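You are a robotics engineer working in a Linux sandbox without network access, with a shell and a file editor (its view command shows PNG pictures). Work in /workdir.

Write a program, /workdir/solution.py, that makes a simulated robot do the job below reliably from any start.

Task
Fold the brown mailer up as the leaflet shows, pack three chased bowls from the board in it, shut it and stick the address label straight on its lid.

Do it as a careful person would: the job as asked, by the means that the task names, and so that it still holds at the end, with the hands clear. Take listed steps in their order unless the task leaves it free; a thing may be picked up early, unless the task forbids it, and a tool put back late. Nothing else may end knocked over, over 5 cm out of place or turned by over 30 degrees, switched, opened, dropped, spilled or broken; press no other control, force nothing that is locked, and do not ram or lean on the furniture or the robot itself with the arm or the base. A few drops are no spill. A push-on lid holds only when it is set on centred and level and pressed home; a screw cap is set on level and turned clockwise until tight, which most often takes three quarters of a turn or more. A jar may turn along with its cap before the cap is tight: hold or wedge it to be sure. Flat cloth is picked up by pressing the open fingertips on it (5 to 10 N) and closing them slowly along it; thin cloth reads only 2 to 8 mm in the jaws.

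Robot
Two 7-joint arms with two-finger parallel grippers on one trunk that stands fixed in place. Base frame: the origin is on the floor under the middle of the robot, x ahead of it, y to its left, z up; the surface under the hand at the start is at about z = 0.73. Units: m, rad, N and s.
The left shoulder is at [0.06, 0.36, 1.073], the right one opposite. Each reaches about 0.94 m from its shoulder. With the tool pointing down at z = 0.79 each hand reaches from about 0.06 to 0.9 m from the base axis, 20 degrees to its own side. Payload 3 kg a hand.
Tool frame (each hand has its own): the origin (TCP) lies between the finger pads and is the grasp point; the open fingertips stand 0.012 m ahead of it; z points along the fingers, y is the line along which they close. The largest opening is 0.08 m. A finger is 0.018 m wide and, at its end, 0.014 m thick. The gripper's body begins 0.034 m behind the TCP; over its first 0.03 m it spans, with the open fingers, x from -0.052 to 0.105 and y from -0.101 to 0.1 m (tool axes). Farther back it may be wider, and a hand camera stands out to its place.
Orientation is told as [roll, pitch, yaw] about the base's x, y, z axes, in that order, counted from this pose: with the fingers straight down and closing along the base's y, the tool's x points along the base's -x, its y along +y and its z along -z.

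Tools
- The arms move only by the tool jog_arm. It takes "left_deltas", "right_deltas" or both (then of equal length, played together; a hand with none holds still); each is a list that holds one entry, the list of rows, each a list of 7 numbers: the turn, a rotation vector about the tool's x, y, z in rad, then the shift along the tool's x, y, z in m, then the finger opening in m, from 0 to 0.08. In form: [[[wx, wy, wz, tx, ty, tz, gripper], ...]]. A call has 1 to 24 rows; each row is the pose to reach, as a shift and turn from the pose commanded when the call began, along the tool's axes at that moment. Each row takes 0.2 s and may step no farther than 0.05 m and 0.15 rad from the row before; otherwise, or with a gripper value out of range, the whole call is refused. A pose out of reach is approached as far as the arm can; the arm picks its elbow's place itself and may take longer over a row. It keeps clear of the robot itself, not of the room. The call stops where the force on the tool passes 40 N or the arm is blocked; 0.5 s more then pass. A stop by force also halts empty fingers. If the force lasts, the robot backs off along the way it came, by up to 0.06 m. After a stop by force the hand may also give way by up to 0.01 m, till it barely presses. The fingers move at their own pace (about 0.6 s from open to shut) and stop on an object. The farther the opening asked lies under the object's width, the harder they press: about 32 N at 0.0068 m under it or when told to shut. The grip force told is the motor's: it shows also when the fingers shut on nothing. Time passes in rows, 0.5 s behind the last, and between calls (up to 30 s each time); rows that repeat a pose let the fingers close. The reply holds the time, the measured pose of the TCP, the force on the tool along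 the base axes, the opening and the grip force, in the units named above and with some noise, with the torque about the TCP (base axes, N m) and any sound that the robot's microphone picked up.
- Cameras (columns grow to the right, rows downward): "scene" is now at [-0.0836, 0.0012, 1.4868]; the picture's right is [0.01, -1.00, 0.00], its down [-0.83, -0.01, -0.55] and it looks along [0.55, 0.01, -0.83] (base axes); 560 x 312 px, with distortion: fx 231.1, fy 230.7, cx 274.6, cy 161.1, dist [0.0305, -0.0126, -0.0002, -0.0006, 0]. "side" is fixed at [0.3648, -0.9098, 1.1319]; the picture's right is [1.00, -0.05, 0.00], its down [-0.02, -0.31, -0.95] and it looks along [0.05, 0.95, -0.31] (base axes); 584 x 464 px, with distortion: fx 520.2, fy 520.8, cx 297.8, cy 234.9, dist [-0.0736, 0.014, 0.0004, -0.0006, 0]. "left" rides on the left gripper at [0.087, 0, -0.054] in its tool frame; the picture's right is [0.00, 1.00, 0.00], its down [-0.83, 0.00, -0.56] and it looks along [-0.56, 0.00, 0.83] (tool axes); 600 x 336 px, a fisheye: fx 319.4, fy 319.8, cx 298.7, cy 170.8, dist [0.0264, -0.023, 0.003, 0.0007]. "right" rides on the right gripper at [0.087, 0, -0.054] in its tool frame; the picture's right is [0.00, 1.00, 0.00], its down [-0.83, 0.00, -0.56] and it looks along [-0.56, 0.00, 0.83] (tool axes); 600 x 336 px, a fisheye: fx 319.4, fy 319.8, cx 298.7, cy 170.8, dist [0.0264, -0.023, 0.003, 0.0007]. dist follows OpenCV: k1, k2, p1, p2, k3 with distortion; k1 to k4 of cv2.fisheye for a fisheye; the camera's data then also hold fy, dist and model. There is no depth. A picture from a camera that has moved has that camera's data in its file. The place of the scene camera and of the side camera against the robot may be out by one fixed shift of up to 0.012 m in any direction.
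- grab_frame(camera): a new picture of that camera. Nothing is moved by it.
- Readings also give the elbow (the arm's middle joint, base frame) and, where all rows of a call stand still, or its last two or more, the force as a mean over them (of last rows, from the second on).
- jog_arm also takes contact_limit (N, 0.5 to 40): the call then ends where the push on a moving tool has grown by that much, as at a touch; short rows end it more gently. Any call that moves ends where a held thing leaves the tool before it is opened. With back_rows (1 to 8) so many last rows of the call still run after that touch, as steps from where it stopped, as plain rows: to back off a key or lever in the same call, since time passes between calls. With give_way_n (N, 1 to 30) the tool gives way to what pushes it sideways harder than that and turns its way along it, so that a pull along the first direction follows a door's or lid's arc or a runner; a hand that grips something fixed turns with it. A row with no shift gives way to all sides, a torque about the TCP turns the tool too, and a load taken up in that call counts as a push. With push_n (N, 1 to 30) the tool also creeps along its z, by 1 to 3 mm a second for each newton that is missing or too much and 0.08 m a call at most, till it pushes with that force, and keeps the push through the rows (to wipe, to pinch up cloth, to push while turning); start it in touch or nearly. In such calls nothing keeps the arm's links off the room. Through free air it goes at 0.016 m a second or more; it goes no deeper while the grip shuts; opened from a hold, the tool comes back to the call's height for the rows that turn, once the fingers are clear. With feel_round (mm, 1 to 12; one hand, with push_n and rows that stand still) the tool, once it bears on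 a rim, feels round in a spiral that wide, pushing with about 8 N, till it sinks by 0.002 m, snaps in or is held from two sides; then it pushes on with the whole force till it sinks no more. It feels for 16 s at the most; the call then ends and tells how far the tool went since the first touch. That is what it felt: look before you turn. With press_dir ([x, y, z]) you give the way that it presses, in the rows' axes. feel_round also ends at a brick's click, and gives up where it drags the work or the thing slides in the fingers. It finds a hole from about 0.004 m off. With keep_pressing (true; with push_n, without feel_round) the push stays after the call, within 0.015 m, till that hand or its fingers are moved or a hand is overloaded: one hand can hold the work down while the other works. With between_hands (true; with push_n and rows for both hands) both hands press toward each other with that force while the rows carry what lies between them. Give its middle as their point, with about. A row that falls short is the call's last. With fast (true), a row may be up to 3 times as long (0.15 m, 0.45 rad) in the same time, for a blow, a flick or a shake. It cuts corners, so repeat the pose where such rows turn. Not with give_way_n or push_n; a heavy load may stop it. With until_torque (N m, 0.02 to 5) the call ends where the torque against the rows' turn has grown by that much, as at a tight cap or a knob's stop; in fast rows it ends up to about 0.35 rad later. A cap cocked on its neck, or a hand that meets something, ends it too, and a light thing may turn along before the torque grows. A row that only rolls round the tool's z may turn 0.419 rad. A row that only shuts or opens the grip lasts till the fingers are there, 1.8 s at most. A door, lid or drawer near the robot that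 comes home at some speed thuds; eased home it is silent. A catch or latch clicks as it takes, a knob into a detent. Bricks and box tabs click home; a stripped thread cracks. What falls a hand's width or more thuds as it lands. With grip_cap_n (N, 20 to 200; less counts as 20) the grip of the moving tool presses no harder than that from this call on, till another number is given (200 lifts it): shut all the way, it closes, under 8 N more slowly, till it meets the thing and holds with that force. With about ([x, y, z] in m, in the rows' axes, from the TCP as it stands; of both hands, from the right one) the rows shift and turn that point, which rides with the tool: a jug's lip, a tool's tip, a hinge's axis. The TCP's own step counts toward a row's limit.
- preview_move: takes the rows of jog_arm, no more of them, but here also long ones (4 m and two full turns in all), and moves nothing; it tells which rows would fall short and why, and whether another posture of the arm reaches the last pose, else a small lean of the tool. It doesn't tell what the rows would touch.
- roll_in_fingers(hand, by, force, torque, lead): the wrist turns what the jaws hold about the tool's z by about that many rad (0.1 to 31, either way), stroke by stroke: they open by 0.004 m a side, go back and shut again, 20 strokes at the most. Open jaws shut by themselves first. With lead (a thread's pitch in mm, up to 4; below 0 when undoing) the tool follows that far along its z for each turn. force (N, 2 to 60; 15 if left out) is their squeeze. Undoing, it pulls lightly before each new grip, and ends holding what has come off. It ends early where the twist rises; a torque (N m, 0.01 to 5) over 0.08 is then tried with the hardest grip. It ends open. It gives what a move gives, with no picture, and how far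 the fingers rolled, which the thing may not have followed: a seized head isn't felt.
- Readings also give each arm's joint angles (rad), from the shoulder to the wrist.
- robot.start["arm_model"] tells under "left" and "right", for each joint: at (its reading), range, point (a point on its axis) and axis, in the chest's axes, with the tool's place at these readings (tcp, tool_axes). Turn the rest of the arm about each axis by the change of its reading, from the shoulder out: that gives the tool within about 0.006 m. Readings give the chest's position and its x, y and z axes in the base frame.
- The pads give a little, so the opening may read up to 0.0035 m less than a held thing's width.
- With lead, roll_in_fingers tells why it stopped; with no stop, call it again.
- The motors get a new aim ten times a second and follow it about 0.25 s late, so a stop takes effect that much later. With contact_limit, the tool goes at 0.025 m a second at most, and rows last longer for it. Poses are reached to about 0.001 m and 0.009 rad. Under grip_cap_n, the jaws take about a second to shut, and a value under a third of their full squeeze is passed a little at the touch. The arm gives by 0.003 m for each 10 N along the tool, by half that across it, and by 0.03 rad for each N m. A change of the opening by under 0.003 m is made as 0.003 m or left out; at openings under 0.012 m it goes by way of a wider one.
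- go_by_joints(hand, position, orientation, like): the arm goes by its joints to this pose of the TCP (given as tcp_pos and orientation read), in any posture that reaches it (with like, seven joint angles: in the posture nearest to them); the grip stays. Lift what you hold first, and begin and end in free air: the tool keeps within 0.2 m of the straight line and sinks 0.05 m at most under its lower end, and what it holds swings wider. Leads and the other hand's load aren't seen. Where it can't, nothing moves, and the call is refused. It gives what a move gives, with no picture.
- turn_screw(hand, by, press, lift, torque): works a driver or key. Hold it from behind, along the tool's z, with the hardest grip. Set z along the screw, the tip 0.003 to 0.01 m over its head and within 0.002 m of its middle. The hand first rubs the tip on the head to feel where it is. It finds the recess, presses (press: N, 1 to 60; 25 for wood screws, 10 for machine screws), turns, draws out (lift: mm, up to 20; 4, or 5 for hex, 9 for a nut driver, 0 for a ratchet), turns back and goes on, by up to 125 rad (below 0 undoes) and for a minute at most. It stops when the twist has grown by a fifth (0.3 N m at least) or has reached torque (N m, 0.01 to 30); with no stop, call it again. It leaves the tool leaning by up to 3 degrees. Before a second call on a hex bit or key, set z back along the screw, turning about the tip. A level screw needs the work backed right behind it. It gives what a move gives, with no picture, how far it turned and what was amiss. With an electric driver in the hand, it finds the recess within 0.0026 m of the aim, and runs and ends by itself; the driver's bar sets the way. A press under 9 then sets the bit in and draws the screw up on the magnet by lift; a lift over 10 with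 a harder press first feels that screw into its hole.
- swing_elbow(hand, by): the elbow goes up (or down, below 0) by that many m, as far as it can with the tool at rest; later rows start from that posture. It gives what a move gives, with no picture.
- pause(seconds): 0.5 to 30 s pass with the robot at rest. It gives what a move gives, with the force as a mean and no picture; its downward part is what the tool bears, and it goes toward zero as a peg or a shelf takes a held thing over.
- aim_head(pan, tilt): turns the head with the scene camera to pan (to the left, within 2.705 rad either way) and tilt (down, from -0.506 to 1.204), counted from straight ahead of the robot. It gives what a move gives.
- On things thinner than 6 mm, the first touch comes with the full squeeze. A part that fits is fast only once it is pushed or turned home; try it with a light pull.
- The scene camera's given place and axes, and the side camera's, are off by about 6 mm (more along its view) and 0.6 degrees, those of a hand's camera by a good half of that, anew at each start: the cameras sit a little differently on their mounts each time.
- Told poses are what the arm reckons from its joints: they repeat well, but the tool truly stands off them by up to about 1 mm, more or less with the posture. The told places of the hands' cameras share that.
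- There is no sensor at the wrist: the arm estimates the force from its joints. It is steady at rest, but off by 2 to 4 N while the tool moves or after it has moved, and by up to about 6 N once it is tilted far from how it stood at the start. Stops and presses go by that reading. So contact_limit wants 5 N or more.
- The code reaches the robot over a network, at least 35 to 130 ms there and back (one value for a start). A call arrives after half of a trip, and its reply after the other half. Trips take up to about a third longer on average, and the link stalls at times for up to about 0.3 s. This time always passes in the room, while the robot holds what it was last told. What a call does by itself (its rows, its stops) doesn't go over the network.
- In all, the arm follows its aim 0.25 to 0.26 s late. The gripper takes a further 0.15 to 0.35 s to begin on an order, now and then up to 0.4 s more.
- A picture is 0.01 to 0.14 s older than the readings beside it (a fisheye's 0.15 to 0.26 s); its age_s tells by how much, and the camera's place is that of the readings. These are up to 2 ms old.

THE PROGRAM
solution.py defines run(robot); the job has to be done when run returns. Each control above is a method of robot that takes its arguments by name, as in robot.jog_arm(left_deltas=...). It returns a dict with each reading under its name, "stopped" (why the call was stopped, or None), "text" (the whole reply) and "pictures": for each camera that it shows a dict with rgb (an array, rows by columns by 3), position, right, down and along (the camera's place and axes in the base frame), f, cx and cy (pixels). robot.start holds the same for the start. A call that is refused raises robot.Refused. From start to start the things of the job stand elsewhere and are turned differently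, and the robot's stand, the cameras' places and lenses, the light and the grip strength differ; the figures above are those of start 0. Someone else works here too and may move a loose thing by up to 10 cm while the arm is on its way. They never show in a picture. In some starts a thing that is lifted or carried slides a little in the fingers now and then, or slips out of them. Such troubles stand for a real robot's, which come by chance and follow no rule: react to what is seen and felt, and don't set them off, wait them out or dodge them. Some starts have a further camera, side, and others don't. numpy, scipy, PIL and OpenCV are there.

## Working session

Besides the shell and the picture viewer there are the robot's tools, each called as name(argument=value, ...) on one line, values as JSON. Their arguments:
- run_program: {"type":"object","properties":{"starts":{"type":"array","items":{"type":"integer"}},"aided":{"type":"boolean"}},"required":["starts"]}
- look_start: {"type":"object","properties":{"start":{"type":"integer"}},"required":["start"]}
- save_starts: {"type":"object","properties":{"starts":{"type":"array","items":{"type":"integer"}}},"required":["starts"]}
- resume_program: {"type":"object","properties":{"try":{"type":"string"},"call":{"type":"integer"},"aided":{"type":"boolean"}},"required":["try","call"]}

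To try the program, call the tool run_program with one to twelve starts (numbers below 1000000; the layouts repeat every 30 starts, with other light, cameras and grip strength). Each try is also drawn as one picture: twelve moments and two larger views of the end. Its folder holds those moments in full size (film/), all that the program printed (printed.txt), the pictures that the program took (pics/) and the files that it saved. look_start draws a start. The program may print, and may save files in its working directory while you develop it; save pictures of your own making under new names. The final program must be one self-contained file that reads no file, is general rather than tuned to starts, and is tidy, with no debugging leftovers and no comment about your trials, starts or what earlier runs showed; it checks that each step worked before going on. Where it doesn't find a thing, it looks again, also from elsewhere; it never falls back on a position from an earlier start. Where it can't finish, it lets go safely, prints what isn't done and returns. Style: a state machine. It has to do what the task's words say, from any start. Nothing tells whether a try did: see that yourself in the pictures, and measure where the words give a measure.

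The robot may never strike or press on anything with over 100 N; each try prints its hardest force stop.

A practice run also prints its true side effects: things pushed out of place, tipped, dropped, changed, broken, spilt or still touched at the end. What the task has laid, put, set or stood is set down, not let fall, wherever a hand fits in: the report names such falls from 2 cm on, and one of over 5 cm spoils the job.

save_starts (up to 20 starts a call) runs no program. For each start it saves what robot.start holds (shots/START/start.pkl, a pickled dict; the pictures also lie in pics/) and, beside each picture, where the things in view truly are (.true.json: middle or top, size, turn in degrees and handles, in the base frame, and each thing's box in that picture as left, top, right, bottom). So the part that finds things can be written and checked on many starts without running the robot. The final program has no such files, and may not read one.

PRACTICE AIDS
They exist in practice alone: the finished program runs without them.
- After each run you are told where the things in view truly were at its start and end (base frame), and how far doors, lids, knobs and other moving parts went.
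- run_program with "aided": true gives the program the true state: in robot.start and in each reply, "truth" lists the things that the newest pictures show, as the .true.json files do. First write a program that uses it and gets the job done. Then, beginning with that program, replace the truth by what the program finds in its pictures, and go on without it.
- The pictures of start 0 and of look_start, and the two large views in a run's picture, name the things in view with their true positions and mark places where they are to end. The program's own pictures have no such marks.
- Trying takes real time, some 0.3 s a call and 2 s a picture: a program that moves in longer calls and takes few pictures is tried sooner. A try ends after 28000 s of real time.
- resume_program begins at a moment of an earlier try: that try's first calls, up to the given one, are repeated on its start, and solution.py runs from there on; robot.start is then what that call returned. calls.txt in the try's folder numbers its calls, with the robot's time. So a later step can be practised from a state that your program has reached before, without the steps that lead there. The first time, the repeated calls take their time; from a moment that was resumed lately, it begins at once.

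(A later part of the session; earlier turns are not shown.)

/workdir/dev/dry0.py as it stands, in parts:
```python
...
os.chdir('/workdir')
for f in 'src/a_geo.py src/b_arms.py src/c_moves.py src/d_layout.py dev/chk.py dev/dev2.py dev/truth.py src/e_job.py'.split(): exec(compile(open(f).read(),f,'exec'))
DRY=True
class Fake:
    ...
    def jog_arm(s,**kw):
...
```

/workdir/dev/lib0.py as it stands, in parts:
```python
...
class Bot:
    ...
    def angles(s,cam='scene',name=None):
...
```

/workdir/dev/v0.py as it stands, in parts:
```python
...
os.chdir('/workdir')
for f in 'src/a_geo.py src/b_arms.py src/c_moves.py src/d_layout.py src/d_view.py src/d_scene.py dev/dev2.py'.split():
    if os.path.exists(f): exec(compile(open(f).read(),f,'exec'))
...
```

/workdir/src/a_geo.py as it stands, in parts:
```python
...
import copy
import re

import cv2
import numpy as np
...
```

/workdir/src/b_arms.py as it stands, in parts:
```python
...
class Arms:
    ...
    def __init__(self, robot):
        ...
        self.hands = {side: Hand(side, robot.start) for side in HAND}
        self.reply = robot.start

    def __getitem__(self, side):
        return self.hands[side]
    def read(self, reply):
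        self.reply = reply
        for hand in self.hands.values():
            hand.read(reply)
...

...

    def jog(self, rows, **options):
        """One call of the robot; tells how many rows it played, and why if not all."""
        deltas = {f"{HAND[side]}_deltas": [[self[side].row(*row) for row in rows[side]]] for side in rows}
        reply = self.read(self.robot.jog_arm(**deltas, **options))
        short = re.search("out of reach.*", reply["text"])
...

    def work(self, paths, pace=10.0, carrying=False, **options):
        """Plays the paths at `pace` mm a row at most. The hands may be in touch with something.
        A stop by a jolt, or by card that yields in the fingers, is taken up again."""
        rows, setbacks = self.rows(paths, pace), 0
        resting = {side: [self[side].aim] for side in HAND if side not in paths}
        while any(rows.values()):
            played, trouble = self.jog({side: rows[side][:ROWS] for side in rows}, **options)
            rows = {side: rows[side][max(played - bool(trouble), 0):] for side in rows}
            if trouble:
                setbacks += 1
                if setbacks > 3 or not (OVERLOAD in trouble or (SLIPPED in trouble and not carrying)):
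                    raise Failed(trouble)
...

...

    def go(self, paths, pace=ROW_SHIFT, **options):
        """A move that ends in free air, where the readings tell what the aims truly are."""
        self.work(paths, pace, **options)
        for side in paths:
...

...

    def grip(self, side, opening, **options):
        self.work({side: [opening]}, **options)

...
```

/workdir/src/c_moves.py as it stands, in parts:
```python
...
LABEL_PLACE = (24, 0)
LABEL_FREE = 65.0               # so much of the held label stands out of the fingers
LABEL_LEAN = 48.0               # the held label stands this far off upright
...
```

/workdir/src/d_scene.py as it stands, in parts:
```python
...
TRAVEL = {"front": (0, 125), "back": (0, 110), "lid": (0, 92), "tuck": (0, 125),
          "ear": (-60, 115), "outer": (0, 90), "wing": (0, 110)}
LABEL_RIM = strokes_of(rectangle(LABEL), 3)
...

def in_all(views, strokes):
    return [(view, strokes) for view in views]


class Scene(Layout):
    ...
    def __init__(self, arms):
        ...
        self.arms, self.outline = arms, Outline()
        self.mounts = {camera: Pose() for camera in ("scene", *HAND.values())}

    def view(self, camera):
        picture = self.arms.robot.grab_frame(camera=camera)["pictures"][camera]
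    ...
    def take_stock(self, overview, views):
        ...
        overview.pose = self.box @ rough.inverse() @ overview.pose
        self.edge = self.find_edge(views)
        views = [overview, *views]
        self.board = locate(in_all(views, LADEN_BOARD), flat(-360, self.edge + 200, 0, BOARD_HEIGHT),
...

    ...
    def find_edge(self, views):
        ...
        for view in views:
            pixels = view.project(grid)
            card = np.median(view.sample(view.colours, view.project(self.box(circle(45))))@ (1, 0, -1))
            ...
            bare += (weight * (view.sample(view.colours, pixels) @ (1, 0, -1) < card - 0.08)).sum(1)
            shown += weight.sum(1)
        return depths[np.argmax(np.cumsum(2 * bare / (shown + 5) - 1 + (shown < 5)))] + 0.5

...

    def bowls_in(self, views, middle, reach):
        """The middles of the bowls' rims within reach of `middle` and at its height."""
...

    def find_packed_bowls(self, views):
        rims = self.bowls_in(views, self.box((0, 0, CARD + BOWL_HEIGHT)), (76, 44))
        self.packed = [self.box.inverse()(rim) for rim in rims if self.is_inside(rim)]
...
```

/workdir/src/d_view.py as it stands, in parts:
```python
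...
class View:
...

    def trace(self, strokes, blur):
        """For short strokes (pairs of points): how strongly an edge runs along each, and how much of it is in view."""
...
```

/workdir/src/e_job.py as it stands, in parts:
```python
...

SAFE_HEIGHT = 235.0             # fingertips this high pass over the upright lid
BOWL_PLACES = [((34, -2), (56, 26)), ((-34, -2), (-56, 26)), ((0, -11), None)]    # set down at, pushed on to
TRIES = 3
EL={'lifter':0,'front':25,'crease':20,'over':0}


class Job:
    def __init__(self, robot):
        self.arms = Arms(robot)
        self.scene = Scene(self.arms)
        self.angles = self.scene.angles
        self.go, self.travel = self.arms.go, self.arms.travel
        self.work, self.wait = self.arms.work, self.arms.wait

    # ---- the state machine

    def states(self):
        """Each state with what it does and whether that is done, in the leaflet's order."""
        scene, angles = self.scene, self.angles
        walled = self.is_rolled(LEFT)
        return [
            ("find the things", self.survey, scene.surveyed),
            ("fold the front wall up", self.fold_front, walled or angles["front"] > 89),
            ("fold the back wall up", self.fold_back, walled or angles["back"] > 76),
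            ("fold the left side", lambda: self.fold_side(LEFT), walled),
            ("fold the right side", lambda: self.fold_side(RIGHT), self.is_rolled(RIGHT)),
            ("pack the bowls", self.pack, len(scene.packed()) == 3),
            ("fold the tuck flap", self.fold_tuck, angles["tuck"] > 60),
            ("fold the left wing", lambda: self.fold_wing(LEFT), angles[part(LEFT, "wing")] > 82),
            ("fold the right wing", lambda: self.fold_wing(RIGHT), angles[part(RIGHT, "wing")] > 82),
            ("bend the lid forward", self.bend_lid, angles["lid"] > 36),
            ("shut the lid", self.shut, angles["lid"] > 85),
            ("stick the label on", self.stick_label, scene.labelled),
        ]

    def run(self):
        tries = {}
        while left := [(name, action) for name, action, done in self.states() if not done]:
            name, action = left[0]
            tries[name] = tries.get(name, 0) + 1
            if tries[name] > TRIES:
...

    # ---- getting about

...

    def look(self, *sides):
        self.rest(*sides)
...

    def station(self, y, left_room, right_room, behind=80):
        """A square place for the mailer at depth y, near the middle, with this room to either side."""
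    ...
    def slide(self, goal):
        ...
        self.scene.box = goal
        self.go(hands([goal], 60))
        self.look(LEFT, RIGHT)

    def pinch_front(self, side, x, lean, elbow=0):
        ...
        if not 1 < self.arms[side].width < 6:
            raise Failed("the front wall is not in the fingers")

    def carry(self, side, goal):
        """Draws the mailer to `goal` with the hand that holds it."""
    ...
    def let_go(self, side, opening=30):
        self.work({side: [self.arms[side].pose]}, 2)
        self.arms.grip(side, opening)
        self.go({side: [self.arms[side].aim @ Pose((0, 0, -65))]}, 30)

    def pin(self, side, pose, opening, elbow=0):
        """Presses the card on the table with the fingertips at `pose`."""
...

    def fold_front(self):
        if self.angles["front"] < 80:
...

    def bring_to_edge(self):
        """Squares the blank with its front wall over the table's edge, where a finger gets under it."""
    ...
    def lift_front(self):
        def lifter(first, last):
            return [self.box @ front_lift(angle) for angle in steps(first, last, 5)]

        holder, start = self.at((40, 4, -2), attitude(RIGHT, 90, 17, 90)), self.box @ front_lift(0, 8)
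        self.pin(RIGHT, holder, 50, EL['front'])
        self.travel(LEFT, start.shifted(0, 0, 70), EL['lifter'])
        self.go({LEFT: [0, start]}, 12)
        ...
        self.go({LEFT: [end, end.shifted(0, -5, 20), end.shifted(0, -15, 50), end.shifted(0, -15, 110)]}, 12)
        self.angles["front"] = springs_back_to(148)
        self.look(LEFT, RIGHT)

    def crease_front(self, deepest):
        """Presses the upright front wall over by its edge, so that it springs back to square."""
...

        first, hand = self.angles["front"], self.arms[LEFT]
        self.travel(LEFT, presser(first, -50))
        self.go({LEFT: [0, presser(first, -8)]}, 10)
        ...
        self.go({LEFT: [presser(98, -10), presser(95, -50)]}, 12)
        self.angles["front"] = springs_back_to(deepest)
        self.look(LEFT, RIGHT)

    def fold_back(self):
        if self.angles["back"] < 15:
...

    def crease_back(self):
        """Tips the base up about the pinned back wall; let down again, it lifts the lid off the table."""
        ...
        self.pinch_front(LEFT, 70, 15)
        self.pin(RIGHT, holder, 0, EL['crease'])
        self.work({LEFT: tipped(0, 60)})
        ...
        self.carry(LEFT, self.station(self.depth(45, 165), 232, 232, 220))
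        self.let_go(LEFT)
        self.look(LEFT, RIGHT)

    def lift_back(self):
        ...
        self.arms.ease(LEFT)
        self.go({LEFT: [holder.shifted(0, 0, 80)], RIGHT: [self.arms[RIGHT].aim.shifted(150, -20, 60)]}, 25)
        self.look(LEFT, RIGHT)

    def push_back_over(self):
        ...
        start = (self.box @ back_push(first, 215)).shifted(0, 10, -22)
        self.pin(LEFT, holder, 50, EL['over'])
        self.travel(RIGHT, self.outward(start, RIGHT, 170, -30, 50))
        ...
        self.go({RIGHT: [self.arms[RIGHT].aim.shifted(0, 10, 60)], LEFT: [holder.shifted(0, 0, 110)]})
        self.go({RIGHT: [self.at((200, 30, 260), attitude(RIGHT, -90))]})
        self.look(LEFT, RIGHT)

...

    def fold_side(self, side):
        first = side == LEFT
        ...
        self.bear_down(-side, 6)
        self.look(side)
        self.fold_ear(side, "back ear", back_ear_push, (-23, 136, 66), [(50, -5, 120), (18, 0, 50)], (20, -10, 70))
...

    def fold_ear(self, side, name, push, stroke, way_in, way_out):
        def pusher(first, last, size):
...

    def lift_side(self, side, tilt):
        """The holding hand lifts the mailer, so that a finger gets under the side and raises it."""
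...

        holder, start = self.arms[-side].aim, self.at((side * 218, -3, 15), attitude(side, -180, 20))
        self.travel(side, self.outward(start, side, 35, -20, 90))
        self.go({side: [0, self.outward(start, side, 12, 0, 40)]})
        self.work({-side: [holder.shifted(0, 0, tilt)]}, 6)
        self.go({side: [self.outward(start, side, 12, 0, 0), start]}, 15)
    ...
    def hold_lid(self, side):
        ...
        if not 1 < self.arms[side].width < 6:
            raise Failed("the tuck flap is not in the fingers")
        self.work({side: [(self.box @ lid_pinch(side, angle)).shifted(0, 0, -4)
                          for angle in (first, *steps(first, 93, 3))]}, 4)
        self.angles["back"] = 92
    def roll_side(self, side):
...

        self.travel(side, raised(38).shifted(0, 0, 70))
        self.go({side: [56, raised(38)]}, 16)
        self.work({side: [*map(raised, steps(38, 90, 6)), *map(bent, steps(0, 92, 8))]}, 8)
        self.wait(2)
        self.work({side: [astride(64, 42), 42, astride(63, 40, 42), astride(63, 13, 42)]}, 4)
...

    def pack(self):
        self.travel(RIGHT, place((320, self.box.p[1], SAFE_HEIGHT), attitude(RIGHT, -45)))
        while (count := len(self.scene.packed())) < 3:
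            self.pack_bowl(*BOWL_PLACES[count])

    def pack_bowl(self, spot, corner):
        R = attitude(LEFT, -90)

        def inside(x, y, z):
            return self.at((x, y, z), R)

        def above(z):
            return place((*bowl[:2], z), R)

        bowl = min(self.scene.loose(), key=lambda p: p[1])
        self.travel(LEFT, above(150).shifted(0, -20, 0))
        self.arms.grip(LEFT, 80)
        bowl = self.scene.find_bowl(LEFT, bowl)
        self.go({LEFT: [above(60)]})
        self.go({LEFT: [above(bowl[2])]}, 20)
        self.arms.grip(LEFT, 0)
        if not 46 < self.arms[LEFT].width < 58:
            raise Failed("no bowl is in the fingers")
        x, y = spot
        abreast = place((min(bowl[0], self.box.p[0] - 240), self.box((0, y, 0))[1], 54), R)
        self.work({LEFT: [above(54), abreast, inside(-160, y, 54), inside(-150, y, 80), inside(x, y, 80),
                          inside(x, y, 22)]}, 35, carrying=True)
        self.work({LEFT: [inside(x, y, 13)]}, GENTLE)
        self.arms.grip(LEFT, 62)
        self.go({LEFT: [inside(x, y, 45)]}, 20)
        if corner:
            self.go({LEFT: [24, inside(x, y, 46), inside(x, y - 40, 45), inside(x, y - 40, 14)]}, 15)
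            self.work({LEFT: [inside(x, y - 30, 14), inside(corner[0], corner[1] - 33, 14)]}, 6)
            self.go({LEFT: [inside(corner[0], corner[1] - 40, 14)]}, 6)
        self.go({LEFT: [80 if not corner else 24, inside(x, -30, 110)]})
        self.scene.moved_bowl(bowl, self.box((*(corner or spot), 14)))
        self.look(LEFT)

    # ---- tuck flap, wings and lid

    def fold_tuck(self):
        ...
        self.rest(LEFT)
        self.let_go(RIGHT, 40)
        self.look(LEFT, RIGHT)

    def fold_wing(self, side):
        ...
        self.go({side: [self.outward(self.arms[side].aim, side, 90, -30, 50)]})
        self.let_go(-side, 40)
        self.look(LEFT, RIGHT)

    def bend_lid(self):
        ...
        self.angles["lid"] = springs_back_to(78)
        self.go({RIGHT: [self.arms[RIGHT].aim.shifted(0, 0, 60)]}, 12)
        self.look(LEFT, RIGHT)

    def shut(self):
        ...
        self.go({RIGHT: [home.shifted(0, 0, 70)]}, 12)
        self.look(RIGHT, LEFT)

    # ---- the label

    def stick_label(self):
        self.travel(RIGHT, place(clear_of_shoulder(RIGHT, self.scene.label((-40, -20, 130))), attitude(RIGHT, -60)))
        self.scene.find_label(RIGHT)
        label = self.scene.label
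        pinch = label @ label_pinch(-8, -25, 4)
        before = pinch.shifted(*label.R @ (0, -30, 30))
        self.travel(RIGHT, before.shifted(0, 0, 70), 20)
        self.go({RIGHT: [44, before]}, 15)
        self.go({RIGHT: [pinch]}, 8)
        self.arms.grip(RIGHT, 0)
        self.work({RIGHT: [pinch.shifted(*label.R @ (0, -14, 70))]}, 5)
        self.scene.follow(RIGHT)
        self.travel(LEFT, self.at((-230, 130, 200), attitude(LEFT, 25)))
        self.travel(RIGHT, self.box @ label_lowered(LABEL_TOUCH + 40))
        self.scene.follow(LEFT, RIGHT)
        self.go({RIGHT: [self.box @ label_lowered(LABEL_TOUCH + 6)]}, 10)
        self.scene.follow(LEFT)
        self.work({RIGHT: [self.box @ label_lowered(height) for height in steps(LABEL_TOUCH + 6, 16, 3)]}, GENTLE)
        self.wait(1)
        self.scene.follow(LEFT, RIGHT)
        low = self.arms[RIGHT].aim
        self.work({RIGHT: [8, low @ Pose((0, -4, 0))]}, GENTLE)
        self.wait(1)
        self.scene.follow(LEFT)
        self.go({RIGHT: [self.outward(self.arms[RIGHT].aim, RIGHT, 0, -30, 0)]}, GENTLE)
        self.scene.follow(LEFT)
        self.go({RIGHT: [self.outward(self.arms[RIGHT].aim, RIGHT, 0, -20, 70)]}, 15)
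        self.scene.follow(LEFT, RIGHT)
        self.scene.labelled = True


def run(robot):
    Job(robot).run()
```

```bash
cd /workdir; python3 - <<'EOF'
s=open('src/d_scene.py').read()
s=s.replace('''        self.mounts = {camera: Pose() for camera in ("scene", *HAND.values())}
''','''        self.mounts = {camera: Pose() for camera in ("scene", *HAND.values())}
        self.card_redness = {}
''')
s=s.replace('''        self.edge = self.find_edge(views)
''','''        self.card_redness = {view.camera: np.median(view.redness(self.box(circle(45)))) for view in views}
        self.edge = self.find_edge(views)
''')
old=s[s.index('            pixels = view.project(grid)'):s.index('            shown += weight')]
s=s.replace(old,'''            weight = view.shows(grid) * (depths < view.pose.p[1])[:, None]
            bare += (weight * (view.redness(grid) < self.card_redness[view.camera] - 0.08)).sum(1)
''')
old=s[s.index('    def bowls_in('):s.index('    def find_packed_bowls')]
s=s.replace(old,'''    def bowls_in(self, view, middle, reach):
        """The middles of round edges with bare metal inside them, within reach of `middle` and at its height."""
        sights, rims = [(view, BOWL_RIM)], []
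        poses = [settle(sights, pose) for pose in search(sights, Pose(middle), reach, [0], 4, 10, MEDIUM)]
        for pose in sorted(poses, key=lambda pose: -clearness(sights, pose)):
            metal = np.median(view.redness(pose(circle(14)))) < self.card_redness[view.camera] - 0.18
            if metal and clearness(sights, pose) > CLEARLY_SEEN and is_apart(pose.p, rims):
                rims.append(pose.p)
        return rims

    def find_loose_bowls(self, view):
        """Updates the bowls outside the mailer, as far as the view covers them."""
        x, y, _ = view.pose((0, 0, view.pose.p[2]))
        seen = []
        for z in (BOARD_HEIGHT, 0):
            seen += [rim for rim in self.bowls_in(view, (x, y, z + BOWL_HEIGHT), (200, 160))
                     if (distance_to(self.board, BOARD, rim) < 0) == (z > 0)
                     and not self.is_inside(rim) and is_apart(rim, seen)]
        self.loose = seen + [bowl for bowl in self.loose
                             if is_apart(bowl, seen) and view.shows(bowl + circle(BOWL_RADIUS)).mean() < 0.8]

''')
s=s.replace('''    def find_packed_bowls(self, views):
        rims = self.bowls_in(views,''','''    def find_packed_bowls(self, view):
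        rims = self.bowls_in(view,''')
s=s.replace('''def in_all(''','''def is_apart(bowl, others):
    return all(np.linalg.norm(bowl - other) > 1.3 * BOWL_RADIUS for other in others)


def in_all(''')
s=s.replace('"outer": (0, 90), ','"outer": (0, 90), "top": (0, 90), ')
open('src/d_scene.py','w').write(s)

s=open('src/d_view.py').read()
s=s.replace('''    def trace(self''','''    def shows(self, points):
        return self.sample(self.open, self.project(points))[..., 0]

    def redness(self, points):
        return self.sample(self.colours, self.project(points)) @ (1, 0, -1)

    def trace(self''')
open('src/d_view.py','w').write(s)

s=open('src/b_arms.py').read()
s=s.replace('''        self.reply = robot.start

''','''        self.clicks = 0

''').replace('''        self.reply = reply
        for hand''','''        self.clicks += sum(line.count("click") for line in re.findall("heard:.*", reply["text"]))
        for hand''')
s=s.replace('''    def work(self, paths, pace=10.0, carrying=False, **options):
        """Plays the paths at `pace` mm a row at most. The hands may be in touch with something.
        A stop by a jolt, or by card that yields in the fingers, is taken up again."""
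        rows, setbacks = self.rows(paths, pace), 0
''','''    def work(self, paths, pace=10.0, bears=(OVERLOAD, SLIPPED)):
        """Plays the paths at `pace` mm a row at most. The hands may be in touch with something.
        A few stops of the kinds that it `bears`, a jolt or card that yields in the fingers, are taken up again."""
        rows, setbacks = self.rows(paths, pace), 0
''').replace("for side in rows}, **options)\n            rows =","for side in rows})\n            rows =")
s=s.replace("if setbacks > 3 or not (OVERLOAD in trouble or (SLIPPED in trouble and not carrying)):","if setbacks > 3 or not any(kind in trouble for kind in bears):")
s=s.replace("def jog(self, rows, **options):","def jog(self, rows):").replace("self.robot.jog_arm(**deltas, **options)","self.robot.jog_arm(**deltas)")
s=s.replace('''    def go(self, paths, pace=ROW_SHIFT, **options):''','''    def go(self, paths, pace=ROW_SHIFT):''').replace("self.work(paths, pace, **options)","self.work(paths, pace, bears=(SLIPPED,))")
s=s.replace('''    def grip(self, side, opening, **options):
        self.work({side: [opening]}, **options)''','''    def grip(self, side, opening):
        self.work({side: [opening]})''')
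open('src/b_arms.py','w').write(s)

s=open('src/c_moves.py').read()
s=s.replace("LABEL_FREE = 65.0 ","LABEL_FREE = 69.0 ")
open('src/c_moves.py','w').write(s)

s=open('src/e_job.py').read()
old=s[s.index("SAFE_HEIGHT = "):s.index("    # ---- getting about")]
s=s.replace(old,'''SAFE_HEIGHT = 235.0             # fingertips this high pass over the upright lid
BOWL_PLACES = [((34, -2), (56, 26)), ((-34, -2), (-56, 26)), ((0, -11), None)]    # set down at, pushed on to
TRIES = 3

State = namedtuple("State", "name action creases is_done")


def ears(side):
    return [part(side, "back ear"), part(side, "front ear")]


class Job:
    def __init__(self, robot):
        self.arms = Arms(robot)
        self.scene = Scene(self.arms)
        self.angles = self.scene.angles
        self.go, self.travel = self.arms.go, self.arms.travel
        self.work, self.wait = self.arms.work, self.arms.wait
        self.troubles = (Failed, robot.Refused)
        self.holding, self.latched = set(), set()
        self.attempt, self.labelled = 0, False

    # ---- the state machine

    def states(self):
        """In the leaflet's order: what each state does, which creases it moves and how to tell that it worked."""
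        def past(angle, *creases):
            return lambda: all(self.angles[name] > angle for name in creases)

        def side_states(side):
            outer, top, inner = (part(side, name) for name in SIDE_CHAIN)
            walls = ["front", "back"] * (side == LEFT)
            return [
                State(f"fold the {HAND[side]} ears in", lambda: self.fold_ears(side), walls + ears(side), past(55, *ears(side))),
                State(f"raise the {HAND[side]} side", lambda: self.raise_side(side), walls + [outer], past(25, outer)),
                State(f"roll the {HAND[side]} side in", lambda: self.fold_side(side), walls + [outer, (top, inner)],
                      lambda: side in self.latched and past(78, outer, top)()),
            ]

        def wing_state(side):
            wing = part(side, "wing")
            return State(f"fold the {wing}", lambda: self.fold_wing(side), [wing], past(78, wing))

        front = ["front", part(LEFT, "front ear"), part(RIGHT, "front ear")]
        return [
            State("find the things", self.survey, [], lambda: self.scene.loose),
            State("lift the front wall", self.lift_front, front, past(70, "front")),
            State("crease the front wall", self.crease_front, front, past(88, "front")),
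            State("start the back crease", self.crease_back, ["back", "front"], past(12, "back")),
            State("lift the back wall", self.lift_back, ["back"], past(40, "back")),
            State("crease the back wall", self.push_back_over, ["back", "front"], past(76, "back")),
            *side_states(LEFT),
            *side_states(RIGHT),
            State("pack the bowls", self.pack, [], lambda: len(self.scene.packed) >= 3),
            State("fold the tuck flap", self.fold_tuck, ["tuck"], past(55, "tuck")),
            wing_state(LEFT),
            wing_state(RIGHT),
            State("bend the lid forward", self.bend_lid, ["lid"], past(30, "lid")),
            State("shut the lid", self.shut, ["lid"], past(85, "lid")),
            State("stick the label on", self.stick_label, ["lid"], lambda: self.labelled),
        ]

    def run(self):
        states = self.states()
        while states and self.attempt < TRIES:
            if self.carry_out(states[0]):
                states, self.attempt = states[1:], 0
            else:
                self.attempt += 1
        if states:
            print("Not done:", "; ".join(state.name for state in states))
        self.withdraw()

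    def carry_out(self, state):
        """One attempt at a state, followed by a look at what came of it."""
        print(f"{state.name}, attempt {self.attempt + 1}")
        try:
            state.action()
        except self.troubles as trouble:
            print(f"Trouble: {trouble}")
            self.withdraw()
        try:
            if self.scene.loose or self.scene.packed:
                self.look(*state.creases)
        except self.troubles as trouble:
            print(f"Trouble: {trouble}")
            self.withdraw()
            return False
        return state.is_done()

    def withdraw(self):
        """Lets go of whatever the hands hold or press, and takes them up out of the work."""
        self.holding.clear()
        for side, hand in self.arms.hands.items():
            try:
                if hand.opening < hand.width - 0.5:
                    self.work({side: [hand.pose, min(hand.width + 20, 80)]}, GENTLE)
                if hand.pose.p[2] < SAFE_HEIGHT - 20:
                    back = hand.pose @ Pose((0, 0, -50))
                    self.go({side: [back, back.shifted(0, 0, max(SAFE_HEIGHT - back.p[2], 0))]}, 15)
            except self.troubles as trouble:
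                print(f"Trouble: {trouble}")

''')
old=s[s.index("    def look(self"):s.index("    def station(")]
s=s.replace(old,'''    def look(self, *creases):
        """Looks at the mailer with the hands that do not hold it."""
        sides = [side for side in (RIGHT, LEFT) if side not in self.holding]
        self.rest(*sides)
        self.scene.follow(self.scene.views(*sides), creases)

    def survey(self):
        self.go({side: [80, place((side * (330 + 30 * self.attempt), 400, 300), attitude(side, -90))] for side in HAND})
        overview, views = self.scene.find_blank(0.9 - 0.1 * self.attempt), []
        x, y, _ = self.box((0, 40, 0))
        for heading, dx, dy, z in ((-90, 210 + 40 * self.attempt, -150, 270), (0, 150, -60, 200)):
            self.go({side: [place(clear_of_shoulder(side, (x + side * dx, y + dy, z)), attitude(side, heading))]
                     for side in HAND})
            views += self.scene.views(LEFT, RIGHT)
        self.rest(LEFT, RIGHT)
        self.scene.take_stock(overview, views + self.scene.views(LEFT, RIGHT))

''')
s=s.replace('''        self.go(hands([goal], 60))
        self.look(LEFT, RIGHT)''','''        self.go(hands([goal], 60))
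        self.look()''')
s=s.replace('''            raise Failed("the front wall is not in the fingers")
''','''            raise Failed("the front wall is not in the fingers")
        self.holding.add(side)
''')
s=s.replace('''        self.arms.grip(side, opening)
        self.go({side: [self.arms[side].aim @ Pose((0, 0, -65))]}, 30)
''','''        self.arms.grip(side, opening)
        self.holding.discard(side)
        self.go({side: [self.arms[side].aim @ Pose((0, 0, -65))]}, 30)
''')
old=s[s.index("    def fold_front(self"):s.index("    def bring_to_edge")]
s=s.replace(old,'')
s=s.replace('''            return [self.box @ front_lift(angle) for angle in steps(first, last, 5)]

''','''            return [self.box @ front_lift(angle) for angle in steps(first, last, 5)]

        self.bring_to_edge()
''')
s=s.replace("EL['front']","25").replace(", EL['lifter']","").replace("EL['crease']","20").replace(", EL['over']","")
s=s.replace("def crease_front(self, deepest):","def crease_front(self):").replace('''        first, hand = self.angles["front"], self.arms[LEFT]
''','''        first, deepest, hand = self.angles["front"], 156 + 5 * self.attempt, self.arms[LEFT]
''')
old=s[s.index("    def fold_back(self"):s.index("    def crease_back")]
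s=s.replace(old,'')
old=s[s.index("    def fold_side(self"):s.index("    def fold_ear(")]
s=s.replace(old,'''    def hold_front(self, side):
        """Takes the mailer by its front wall to where there is room to work on its other side, and holds it there."""
        if side in self.holding:
            return
        self.pinch_front(side, *((82, 22, 21) if side == RIGHT else (72, 28, 0)))
        self.carry(side, self.station(self.depth(65, 260), *((240, 232) if side == RIGHT else (125, 315))))
        self.bear_down(side, 6)
        self.look()

    def fold_ears(self, side):
        self.hold_front(-side)
        if self.angles[part(side, "back ear")] <= 55:
            self.fold_ear(side, "back ear", back_ear_push, (-23, 136, 66), [(50, -5, 120), (18, 0, 50)], (20, -10, 70))
        if self.angles[part(side, "front ear")] <= 55:
            self.fold_ear(side, "front ear", front_ear_push, (-45, 145, 72), [(0, 0, 70)], (25, -10, 70))

    def fold_side(self, side):
        if side == RIGHT:
            self.hold_front(LEFT)
        else:
            if self.holding:
                self.let_go(RIGHT)
                self.scene.follow(self.scene.views(LEFT), ["back"])
            self.hold_lid(RIGHT)
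            self.look()
        clicks = self.arms.clicks
        self.roll_side(side)
        if self.arms.clicks > clicks:
            self.latched.add(side)
        if side == RIGHT:
            self.bear_down(LEFT, -6)
            self.rest(RIGHT)
            self.carry(LEFT, self.station(self.depth(65, 260), 220, 240))
        self.let_go(-side)
        self.go({-side: [self.outward(self.arms[-side].aim, -side, 0, -50, 0)]})
        self.angles["back"] = self.angles["front"] = 90

''')
s=s.replace("def lift_side(self, side, tilt):","def raise_side(self, side):").replace('''        holder, start = self.arms[-side].aim, self.at((side * 218''','''        self.hold_front(-side)
        holder, start = self.arms[-side].aim, self.at((side * 218''').replace("holder.shifted(0, 0, tilt)","holder.shifted(0, 0, 48 if side == LEFT else 36)")
s=s.replace('''            raise Failed("the tuck flap is not in the fingers")
''','''            raise Failed("the tuck flap is not in the fingers")
        self.holding.add(side)
''')
s=s.replace('''        self.travel(side, raised(38).shifted(0, 0, 70))
        self.go({side: [56, raised(38)]}, 16)
        self.work({side: [*map(raised, steps(38, 90, 6)), *map(bent, steps(0, 92, 8))]}, 8)
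''','''        if self.angles[part(side, "top")] < 25:
            stroke = [raised(38), *map(raised, steps(38, 90, 6)), *map(bent, steps(0, 92, 8))]
        else:
            stroke = [astride(95, 85), astride(95, 62), bent(92)]
        self.travel(side, stroke[0].shifted(0, 0, 70))
        self.go({side: [56, stroke[0]]}, 16)
        self.work({side: stroke[1:]}, 8)
''')
old=s[s.index("    def pack(self)"):s.index("    # ---- tuck flap, wings")]
s=s.replace(old,'''    def pack(self):
        self.travel(RIGHT, place((320, self.box.p[1], SAFE_HEIGHT), attitude(RIGHT, -45)))
        if self.attempt:
            self.look_into_box()
        for _ in range(3 - len(self.scene.packed)):
            count = len(self.scene.packed)
            self.pack_bowl(*BOWL_PLACES[count])
            self.look_into_box()
            if len(self.scene.packed) <= count:
                raise Failed("the bowl is not in the mailer")

    def look_into_box(self):
        self.travel(LEFT, self.at((0, -30, 120), attitude(LEFT, -90)))
        views = self.scene.views(LEFT, RIGHT)
        self.scene.follow(views, [])
        self.scene.find_packed_bowls(views[0])

    def find_bowl(self):
        """Brings the open left hand over the nearest loose bowl, and returns the middle of its rim."""
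        R = attitude(LEFT, -90)
        lookouts = [self.scene.board((0, y, 220)) for y in (-60, 90)] + [self.box((-200, -40, 220))]
        bowl = None
        for _ in range(8):
            if not self.scene.loose and not lookouts:
                break
            if bowl is not None and not is_apart(bowl, self.scene.loose):
                target = min(self.scene.loose, key=lambda other: np.linalg.norm(other - bowl))
                if height < 100:
                    return target
                bowl, height = target, 75
                self.go({LEFT: [place((*bowl[:2], height), R)]})
            else:
                bowl, height = min(self.scene.loose, key=lambda p: p[1], default=None), 150
                point = lookouts.pop(0) if bowl is None else (bowl[0], bowl[1] - 20, height)
                self.travel(LEFT, place(clear_of_shoulder(LEFT, point), R))
                self.arms.grip(LEFT, 80)
            self.scene.find_loose_bowls(*self.scene.views(LEFT))
        raise Failed("no loose bowl is to be seen")

    def pack_bowl(self, spot, corner):
        R = attitude(LEFT, -90)

        def inside(x, y, z):
            return self.at((x, y, z), R)

        def above(z):
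            return place((*bowl[:2], z), R)

        bowl = self.find_bowl()
        self.go({LEFT: [above(55), above(bowl[2] - 11)]}, 15)
        self.arms.grip(LEFT, 0)
        if not 46 < self.arms[LEFT].width < 58:
            raise Failed("no bowl is in the fingers")
        self.scene.loose = [other for other in self.scene.loose if other is not bowl]
        x, y = spot
        abreast = place((min(bowl[0], self.box.p[0] - 240), self.box((0, y, 0))[1], 54), R)
        self.work({LEFT: [above(54), abreast, inside(-160, y, 54), inside(-150, y, 80), inside(x, y, 80),
                          inside(x, y, 22)]}, 35, bears=())
        self.work({LEFT: [inside(x, y, 13)]}, GENTLE)
        self.arms.grip(LEFT, 62)
        self.go({LEFT: [inside(x, y, 45)]}, 20)
        if corner:
            self.go({LEFT: [24, inside(x, y, 46), inside(x, y - 40, 45), inside(x, y - 40, 14)]}, 15)
            self.work({LEFT: [inside(x, y - 30, 14), inside(corner[0], corner[1] - 33, 14)]}, 6)
            self.go({LEFT: [inside(corner[0], corner[1] - 40, 14)]}, 6)
        self.go({LEFT: [inside(x, -30, 100), 80, inside(0, -30, 120)]})

''')
old=s[s.index("    def stick_label(self)"):s.index("def run(robot)")]
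s=s.replace(old,'''    def stick_label(self):
        label = self.label_on_lid() if self.attempt else None
        if not label:
            self.take_label()
            self.lay_label()
            self.look("lid")
            label = self.label_on_lid()
        if not label:
            raise Failed("the label is not on the lid")
        self.press_label(label)
        self.labelled = True

    def take_label(self):
        self.travel(RIGHT, place(clear_of_shoulder(RIGHT, self.scene.label((-40, -20, 130))), attitude(RIGHT, -60)))
        label = self.scene.find_label(self.scene.views(RIGHT), self.scene.label, 120)
        if not label:
            raise Failed("the label is not on its feeder")
        self.scene.set_label(label)
        pinch = label @ label_pinch(-8, -25, 4)
        before = pinch.shifted(*label.R @ (0, -30, 30))
        self.travel(RIGHT, before.shifted(0, 0, 70), 20)
        self.go({RIGHT: [44, before]}, 15)
        self.go({RIGHT: [pinch]}, 8)
        self.arms.grip(RIGHT, 0)
        self.work({RIGHT: [pinch.shifted(*label.R @ (0, -14, 70))]}, 5)

    def lay_label(self):
        """Sets the label's far edge on the lid and rolls it down from there, allowing for how it sits in the fingers."""
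        self.travel(LEFT, self.at((-50, 150, 225), attitude(LEFT, 60)))
        self.travel(RIGHT, self.box @ label_lowered(LABEL_TOUCH + 40))
        self.go({RIGHT: [self.box @ label_lowered(LABEL_TOUCH + 15)]}, 10)
        views = self.scene.views(LEFT)
        self.scene.follow(views, [])
        held = self.scene.find_label(views, self.arms[RIGHT].pose @ HELD_LABEL, 18)
        if not held:
            raise Failed("the label is not in the fingers")
        slip = (self.arms[RIGHT].pose @ HELD_LABEL).inverse() @ held
        regrip = HELD_LABEL @ flat(slip.p[0], 0, yaw_of(slip)).inverse() @ HELD_LABEL.inverse()
        heights = steps(LABEL_TOUCH + 15, 16, 3)
        self.work({RIGHT: [self.box @ label_lowered(height) @ regrip for height in heights]}, GENTLE)
        self.wait(1)
        self.work({RIGHT: [8, self.arms[RIGHT].aim @ Pose((0, -4, 0))]}, GENTLE)
        self.wait(1)
        self.go({RIGHT: [self.outward(self.arms[RIGHT].aim, RIGHT, 0, -30, 0)]}, GENTLE)
        self.go({RIGHT: [self.outward(self.arms[RIGHT].aim, RIGHT, 0, -20, 70)]}, 15)
        self.travel(LEFT, self.at((-200, 100, SAFE_HEIGHT), attitude(LEFT, 20)))

    def label_on_lid(self):
        return self.scene.find_label(self.scene.views(LEFT, RIGHT), self.box @ Pose((0, 0, RIM + 1)), 72)

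    def press_label(self, label):
        """Dabs the label down all over, from its stuck end on."""
        def tip(x, y, z):
            return label @ place((x, y, z), attitude(RIGHT, -90))

        spots = [(x, y) for y in (30, 10, -10, -30) for x in (-15, 15)]
        self.travel(RIGHT, tip(*spots[0], 60))
        self.go({RIGHT: [0, tip(*spots[0], 12)]}, 15)
        self.work({RIGHT: [tip(*spot, z) for spot in spots for z in (8, -5, -5, -5, 8)]}, 5)
        self.go({RIGHT: [tip(*spots[-1], 60)]}, 20)


''')
# the machine looks after each state
import re
for tail in ('''        self.angles["front"] = springs_back_to(148)\n''','''        self.angles["front"] = springs_back_to(deepest)\n''','''        self.let_go(LEFT)\n''','''.shifted(150, -20, 60)]}, 25)\n''','''attitude(RIGHT, -90))]})\n''','''        self.let_go(RIGHT, 40)\n''','''        self.let_go(-side, 40)\n''','''.shifted(0, 0, 60)]}, 12)\n'''):
    assert tail+"        self.look(LEFT, RIGHT)\n" in s,tail
    s=s.replace(tail+"        self.look(LEFT, RIGHT)\n",tail)
s=s.replace("        self.look(RIGHT, LEFT)\n","")
assert 'look(LEFT' not in s and 'look(side' not in s
open('src/e_job.py','w').write(s)
s=open('src/a_geo.py').read()
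open('src/a_geo.py','w').write(s.replace('import re\n','import re\nfrom collections import namedtuple\n'))
EOF
cat dev/dry.py dev/dry0.py dev/fake.py
```

```text
exec(open('/workdir/dev/dry0.py').read())
import io,contextlib
if os.environ.get('EL'): EL.update(eval(os.environ['EL']))
for arg in sys.argv[1].split(','):
    n,e=arg.split(':'); r=Fake(int(n),float(e),len(sys.argv)>2); r.job=Job(r)
    with contextlib.redirect_stdout(io.StringIO()) as out:
        try: r.job.run()
        except Failed as t: print('FAILED',t)
    print(f'== {arg} t={r.st["time"]:.0f} calls={r.calls} swings={r.swings}',*[l for l in out.getvalue().split('\n') if l.startswith(('Not','FAIL'))])
    G={}
    for (kind,w),(v,x) in r.issues.items():
        if not ('card' in kind and v>-2.5): G.setdefault(kind,[]).append((v,x,w))
    for kind,L in G.items():
        seen={}
        for v,x,w in L:
            k=w.split('<')[0].split(':')[0]
            if k not in seen or v<seen[k][0]: seen[k]=(v,x,w)
        print('  '+kind+':',' | '.join(f'{v:.0f} {x} @{w}' for v,x,w in list(seen.values())[:5]),f'(+{len(seen)-5})'*(len(seen)>5))
"""joint-level dry run: dry.py layout edge [card]"""
import sys,pickle,json,glob,os
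os.chdir('/workdir')
for f in 'src/a_geo.py src/b_arms.py src/c_moves.py src/d_layout.py dev/chk.py dev/dev2.py dev/truth.py src/e_job.py'.split(): exec(compile(open(f).read(),f,'exec'))
DRY=True
class Fake:
    class Refused(Exception): pass
    def __init__(s,n,edge,card):
        s.start=pickle.load(open(f'shots/{n}/start.pkl','rb')); s.edge=edge; s.card=card; s.issues={}; s.rec=[]
        T={}
        for f in glob.glob(f'shots/{n}/pics/*.true.json'):
            d=json.load(open(f))
            for t in (d if isinstance(d,list) else d['things']): T[t['name']+(str(t['centre']) if 'bowl' in t['name'] else '')]=t
        if 'board' not in T:
            b=sorted(t['centre'] for k,t in T.items() if 'bowl' in k); T['board']={'name':'board','centre':np.mean(b,0),'yaw':np.degrees(np.arctan2(b[-1][1]-b[0][1],b[-1][0]-b[0][0]))-90}
        s.start['truth']=list(T.values()); s.st={k:v for k,v in s.start.items() if k not in('truth','pictures')}; s.st.update(text='',stopped=None); s.calls=0; s.swings=0
        s.q={h:np.array(s.st[h+'_joint angles']) for h in HAND.values()}; s.w={h:80 for h in s.q}; s.lim={h:np.array(s.start['arm_model'][h]['range']).T for h in s.q}
    def issue(s,kind,value,extra=''):
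        k=(kind,where())
        if k not in s.issues or value<s.issues[k][0]: s.issues[k]=(value,extra)
    def ik(s,h,q,p,R):
        lo,hi=s.lim[h]; q=np.array(q,float)
        for _ in range(40):
            P,A,t,Q=fk(h,q); e=np.r_[p-t,0.3*Rotation.from_matrix(R@Q.T).as_rotvec()]
            if np.linalg.norm(e)<1e-4: break
            J=np.vstack([np.cross(A,t-P).T,A.T*0.3])
            for _ in range(2):
                d=J.T@np.linalg.solve(J@J.T+1e-4*np.eye(6),e); J=J*~((q+d<lo+.03)|(q+d>hi-.03))
            q=np.clip(q+d*min(1,0.1/np.abs(d).max()),lo+.03,hi-.03)
        if np.linalg.norm(e)>2e-3: s.issue('REACH '+h,-1000*np.linalg.norm(e),str(np.round(q,1)))
        m=np.minimum(q-lo,hi-q)
        if m.min()<0.06: s.issue('limit '+h,m.min(),f'j{m.argmin()+1}')
        return q
    def tell(s):
        for h,q in s.q.items():
            _,_,t,R=fk(h,q); s.st[h+'_tcp_pos']=list(t); s.st[h+'_orientation']=list(Rotation.from_matrix(R@UPSIDE_DOWN).as_euler('xyz')); s.st[h+'_joint angles']=list(q)
        return dict(s.st)
    def check(s,free):
        g=gap(s.q['left'],s.q['right'])
        if g[0]<20: s.issue('gap',g[0],f'{g[1]}/{g[2]}')
        T={}
        for h,q in s.q.items():
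            P,_,t,R=fk(h,q); T[h]=TO_TABLE@Pose(1000*t,R); W=TO_TABLE(1000*P)
            if h=='left' and W[3,0]<-450: s.issue('elbow',W[3,0])
            if W[5,1]<70 and abs(W[5,0])<260: s.issue('trunk '+h,W[5,1],str(W[5].round()))
            if s.card:
                sc=s.job.scene; pts,l=hand_pts(s.w[h]); Q=T[h](pts)
                if Q[l>=4][:,2].min()<4 and Q[l>=4][Q[l>=4][:,2]<4][:,1].max()>s.edge: s.issue('table '+h,Q[l>=4][:,2].min())
                if sc.feeder:
                    d=np.maximum(distance_to(sc.feeder,FEEDER,Q),Q[:,2]-75).min()
                    if d<6: s.issue('feeder '+h,d)
                    d=min(np.maximum(np.linalg.norm(Q[:,:2]-b[:2],axis=1)-27,Q[:,2]-32).min() for b in sc.bowls)
                    if d<6 and 'pack' not in where(): s.issue('bowl '+h,d)
                if free and h in free and T[h].p[2]<330:
                    n,(d,b)=min(hcard(T[h],s.w[h],sc.angles,sc.box).items(),key=lambda t:t[1][0])
                    if d<3: s.issue('card '+h,d,f'{n}:{b}')
        if np.linalg.norm(T['left'].p-T['right'].p)<300:
            d=hh(T['left'],s.w['left'],T['right'],s.w['right'])
            if d[0]<6: s.issue('hands',*d)
    def jog_arm(s,**kw):
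        s.calls+=1; base={h:fk(h,s.q[h])[2:] for h in s.q}; rows={h:np.array(kw[h+'_deltas'][0]) for h in s.q if h+'_deltas' in kw}
        f=sys._getframe(); free=False
        while f: free|=f.f_code.co_name=='go'; f=f.f_back
        n=len(next(iter(rows.values()))); assert n<=24
        for i in range(n):
            for h,r in rows.items():
                prev=r[i-1] if i else np.zeros(7); r=r[i]
                assert np.linalg.norm(r[3:6]-prev[3:6])<=0.05,'shift'; assert (Rotation.from_rotvec(prev[:3]).inv()*Rotation.from_rotvec(r[:3])).magnitude()<=0.15,'turn'; assert 0<=r[6]<=0.08
                t,R=base[h]; s.q[h]=s.ik(h,s.q[h],t+R@r[3:6],R@Rotation.from_rotvec(r[:3]).as_matrix()); s.w[h]=r[6]*1000
                k=where(); s.st[h+'_gripper_width']=r[6] or (0.052 if 'pack' in k else 0.009 if 'hold_wall' in k else 0.0003 if 'label' in k else 0.003)
            s.rec.append(('row',where(),{h:(base[h][0]+base[h][1]@r[i][3:6],base[h][1]@Rotation.from_rotvec(r[i][:3]).as_matrix()) for h,r in rows.items()}))
            if s.card is not None: s.check(free and rows)
        s.st['time']+=0.5+0.2*n; return s.tell()
    def go_by_joints(s,hand,position,orientation,like):
        s.swings+=1; q0=s.q[hand]; q1=s.ik(hand,like,np.array(position),Rotation.from_euler('xyz',orientation).as_matrix()@UPSIDE_DOWN)
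        a,b=fk(hand,q0)[2],fk(hand,q1)[2]
        for u in np.linspace(0,1,7)[1:]:
            s.q[hand]=q0+u*(q1-q0); p=fk(hand,s.q[hand])[2]; d=1000*segd(p,p,a,b+1e-6)
            if d>45: s.issue('bulge',-d,hand)
            if p[2]<min(a[2],b[2])-0.02: s.issue('sinks',1000*(p[2]-min(a[2],b[2])),hand)
            s.check([hand])
        s.st['time']+=2.5; return s.tell()
    def pause(s,seconds): s.st['time']+=seconds; return s.tell()
    def aim_head(s,**k): return s.tell()
    def grab_frame(s,camera): s.st['time']+=0.2; return {}
"""dry run: fake.py [try] -> runs solution.py against a kinematic stand-in, from the last pickled picture of that try"""
import sys,pickle,runpy,numpy as np,os,glob
from scipy.spatial.transform import Rotation as Rot
D=np.diag([-1.,1,-1])
class Fake:
    class Refused(Exception): pass
    def __init__(s,start):
        s.start=start; s.st={k:v for k,v in start.items() if k!='truth'}; s.st['text']=''; s.st['stopped']=None; s.first=True; s.n=0
    def jog_arm(s,**kw):
        s.n+=1
        for h in('left','right'):
            if h+'_deltas' in kw:
                rows=np.array(kw[h+'_deltas'][0]); assert len(rows)<=24
                prev=np.zeros(7)
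                for r in rows:
                    assert np.linalg.norm(r[3:6]-prev[3:6])<=0.05,'shift'; assert (Rot.from_rotvec(prev[:3]).inv()*Rot.from_rotvec(r[:3])).magnitude()<=0.15,'turn'; assert 0<=r[6]<=0.08; prev=r
                R=Rot.from_euler('xyz',s.st[h+'_orientation']).as_matrix()@D
                s.st[h+'_tcp_pos']=list(np.array(s.st[h+'_tcp_pos'])+R@r[3:6]); s.st[h+'_orientation']=list(Rot.from_matrix(R@Rot.from_rotvec(r[:3]).as_matrix()@D).as_euler('xyz')); s.st[h+'_gripper_width']=r[6]
        s.st['time']+=0.5+0.2*len(rows); return dict(s.st)
    def pause(s,seconds): s.st['time']+=seconds; return dict(s.st)
    def aim_head(s,**k): return dict(s.st)
    def grab_frame(s,camera):
        r=dict(s.st); r['pictures']={camera:next(iter(s.start['pictures'].values()))}; return r
f=sys.argv[1]
start={**pickle.load(open('/workdir/shots/19/start.pkl','rb')),**pickle.load(open(f,'rb'))}
os.makedirs('/tmp/fake',exist_ok=True); os.chdir('/tmp/fake')
runpy.run_path('/workdir/solution.py')['run'](Fake(start))
```

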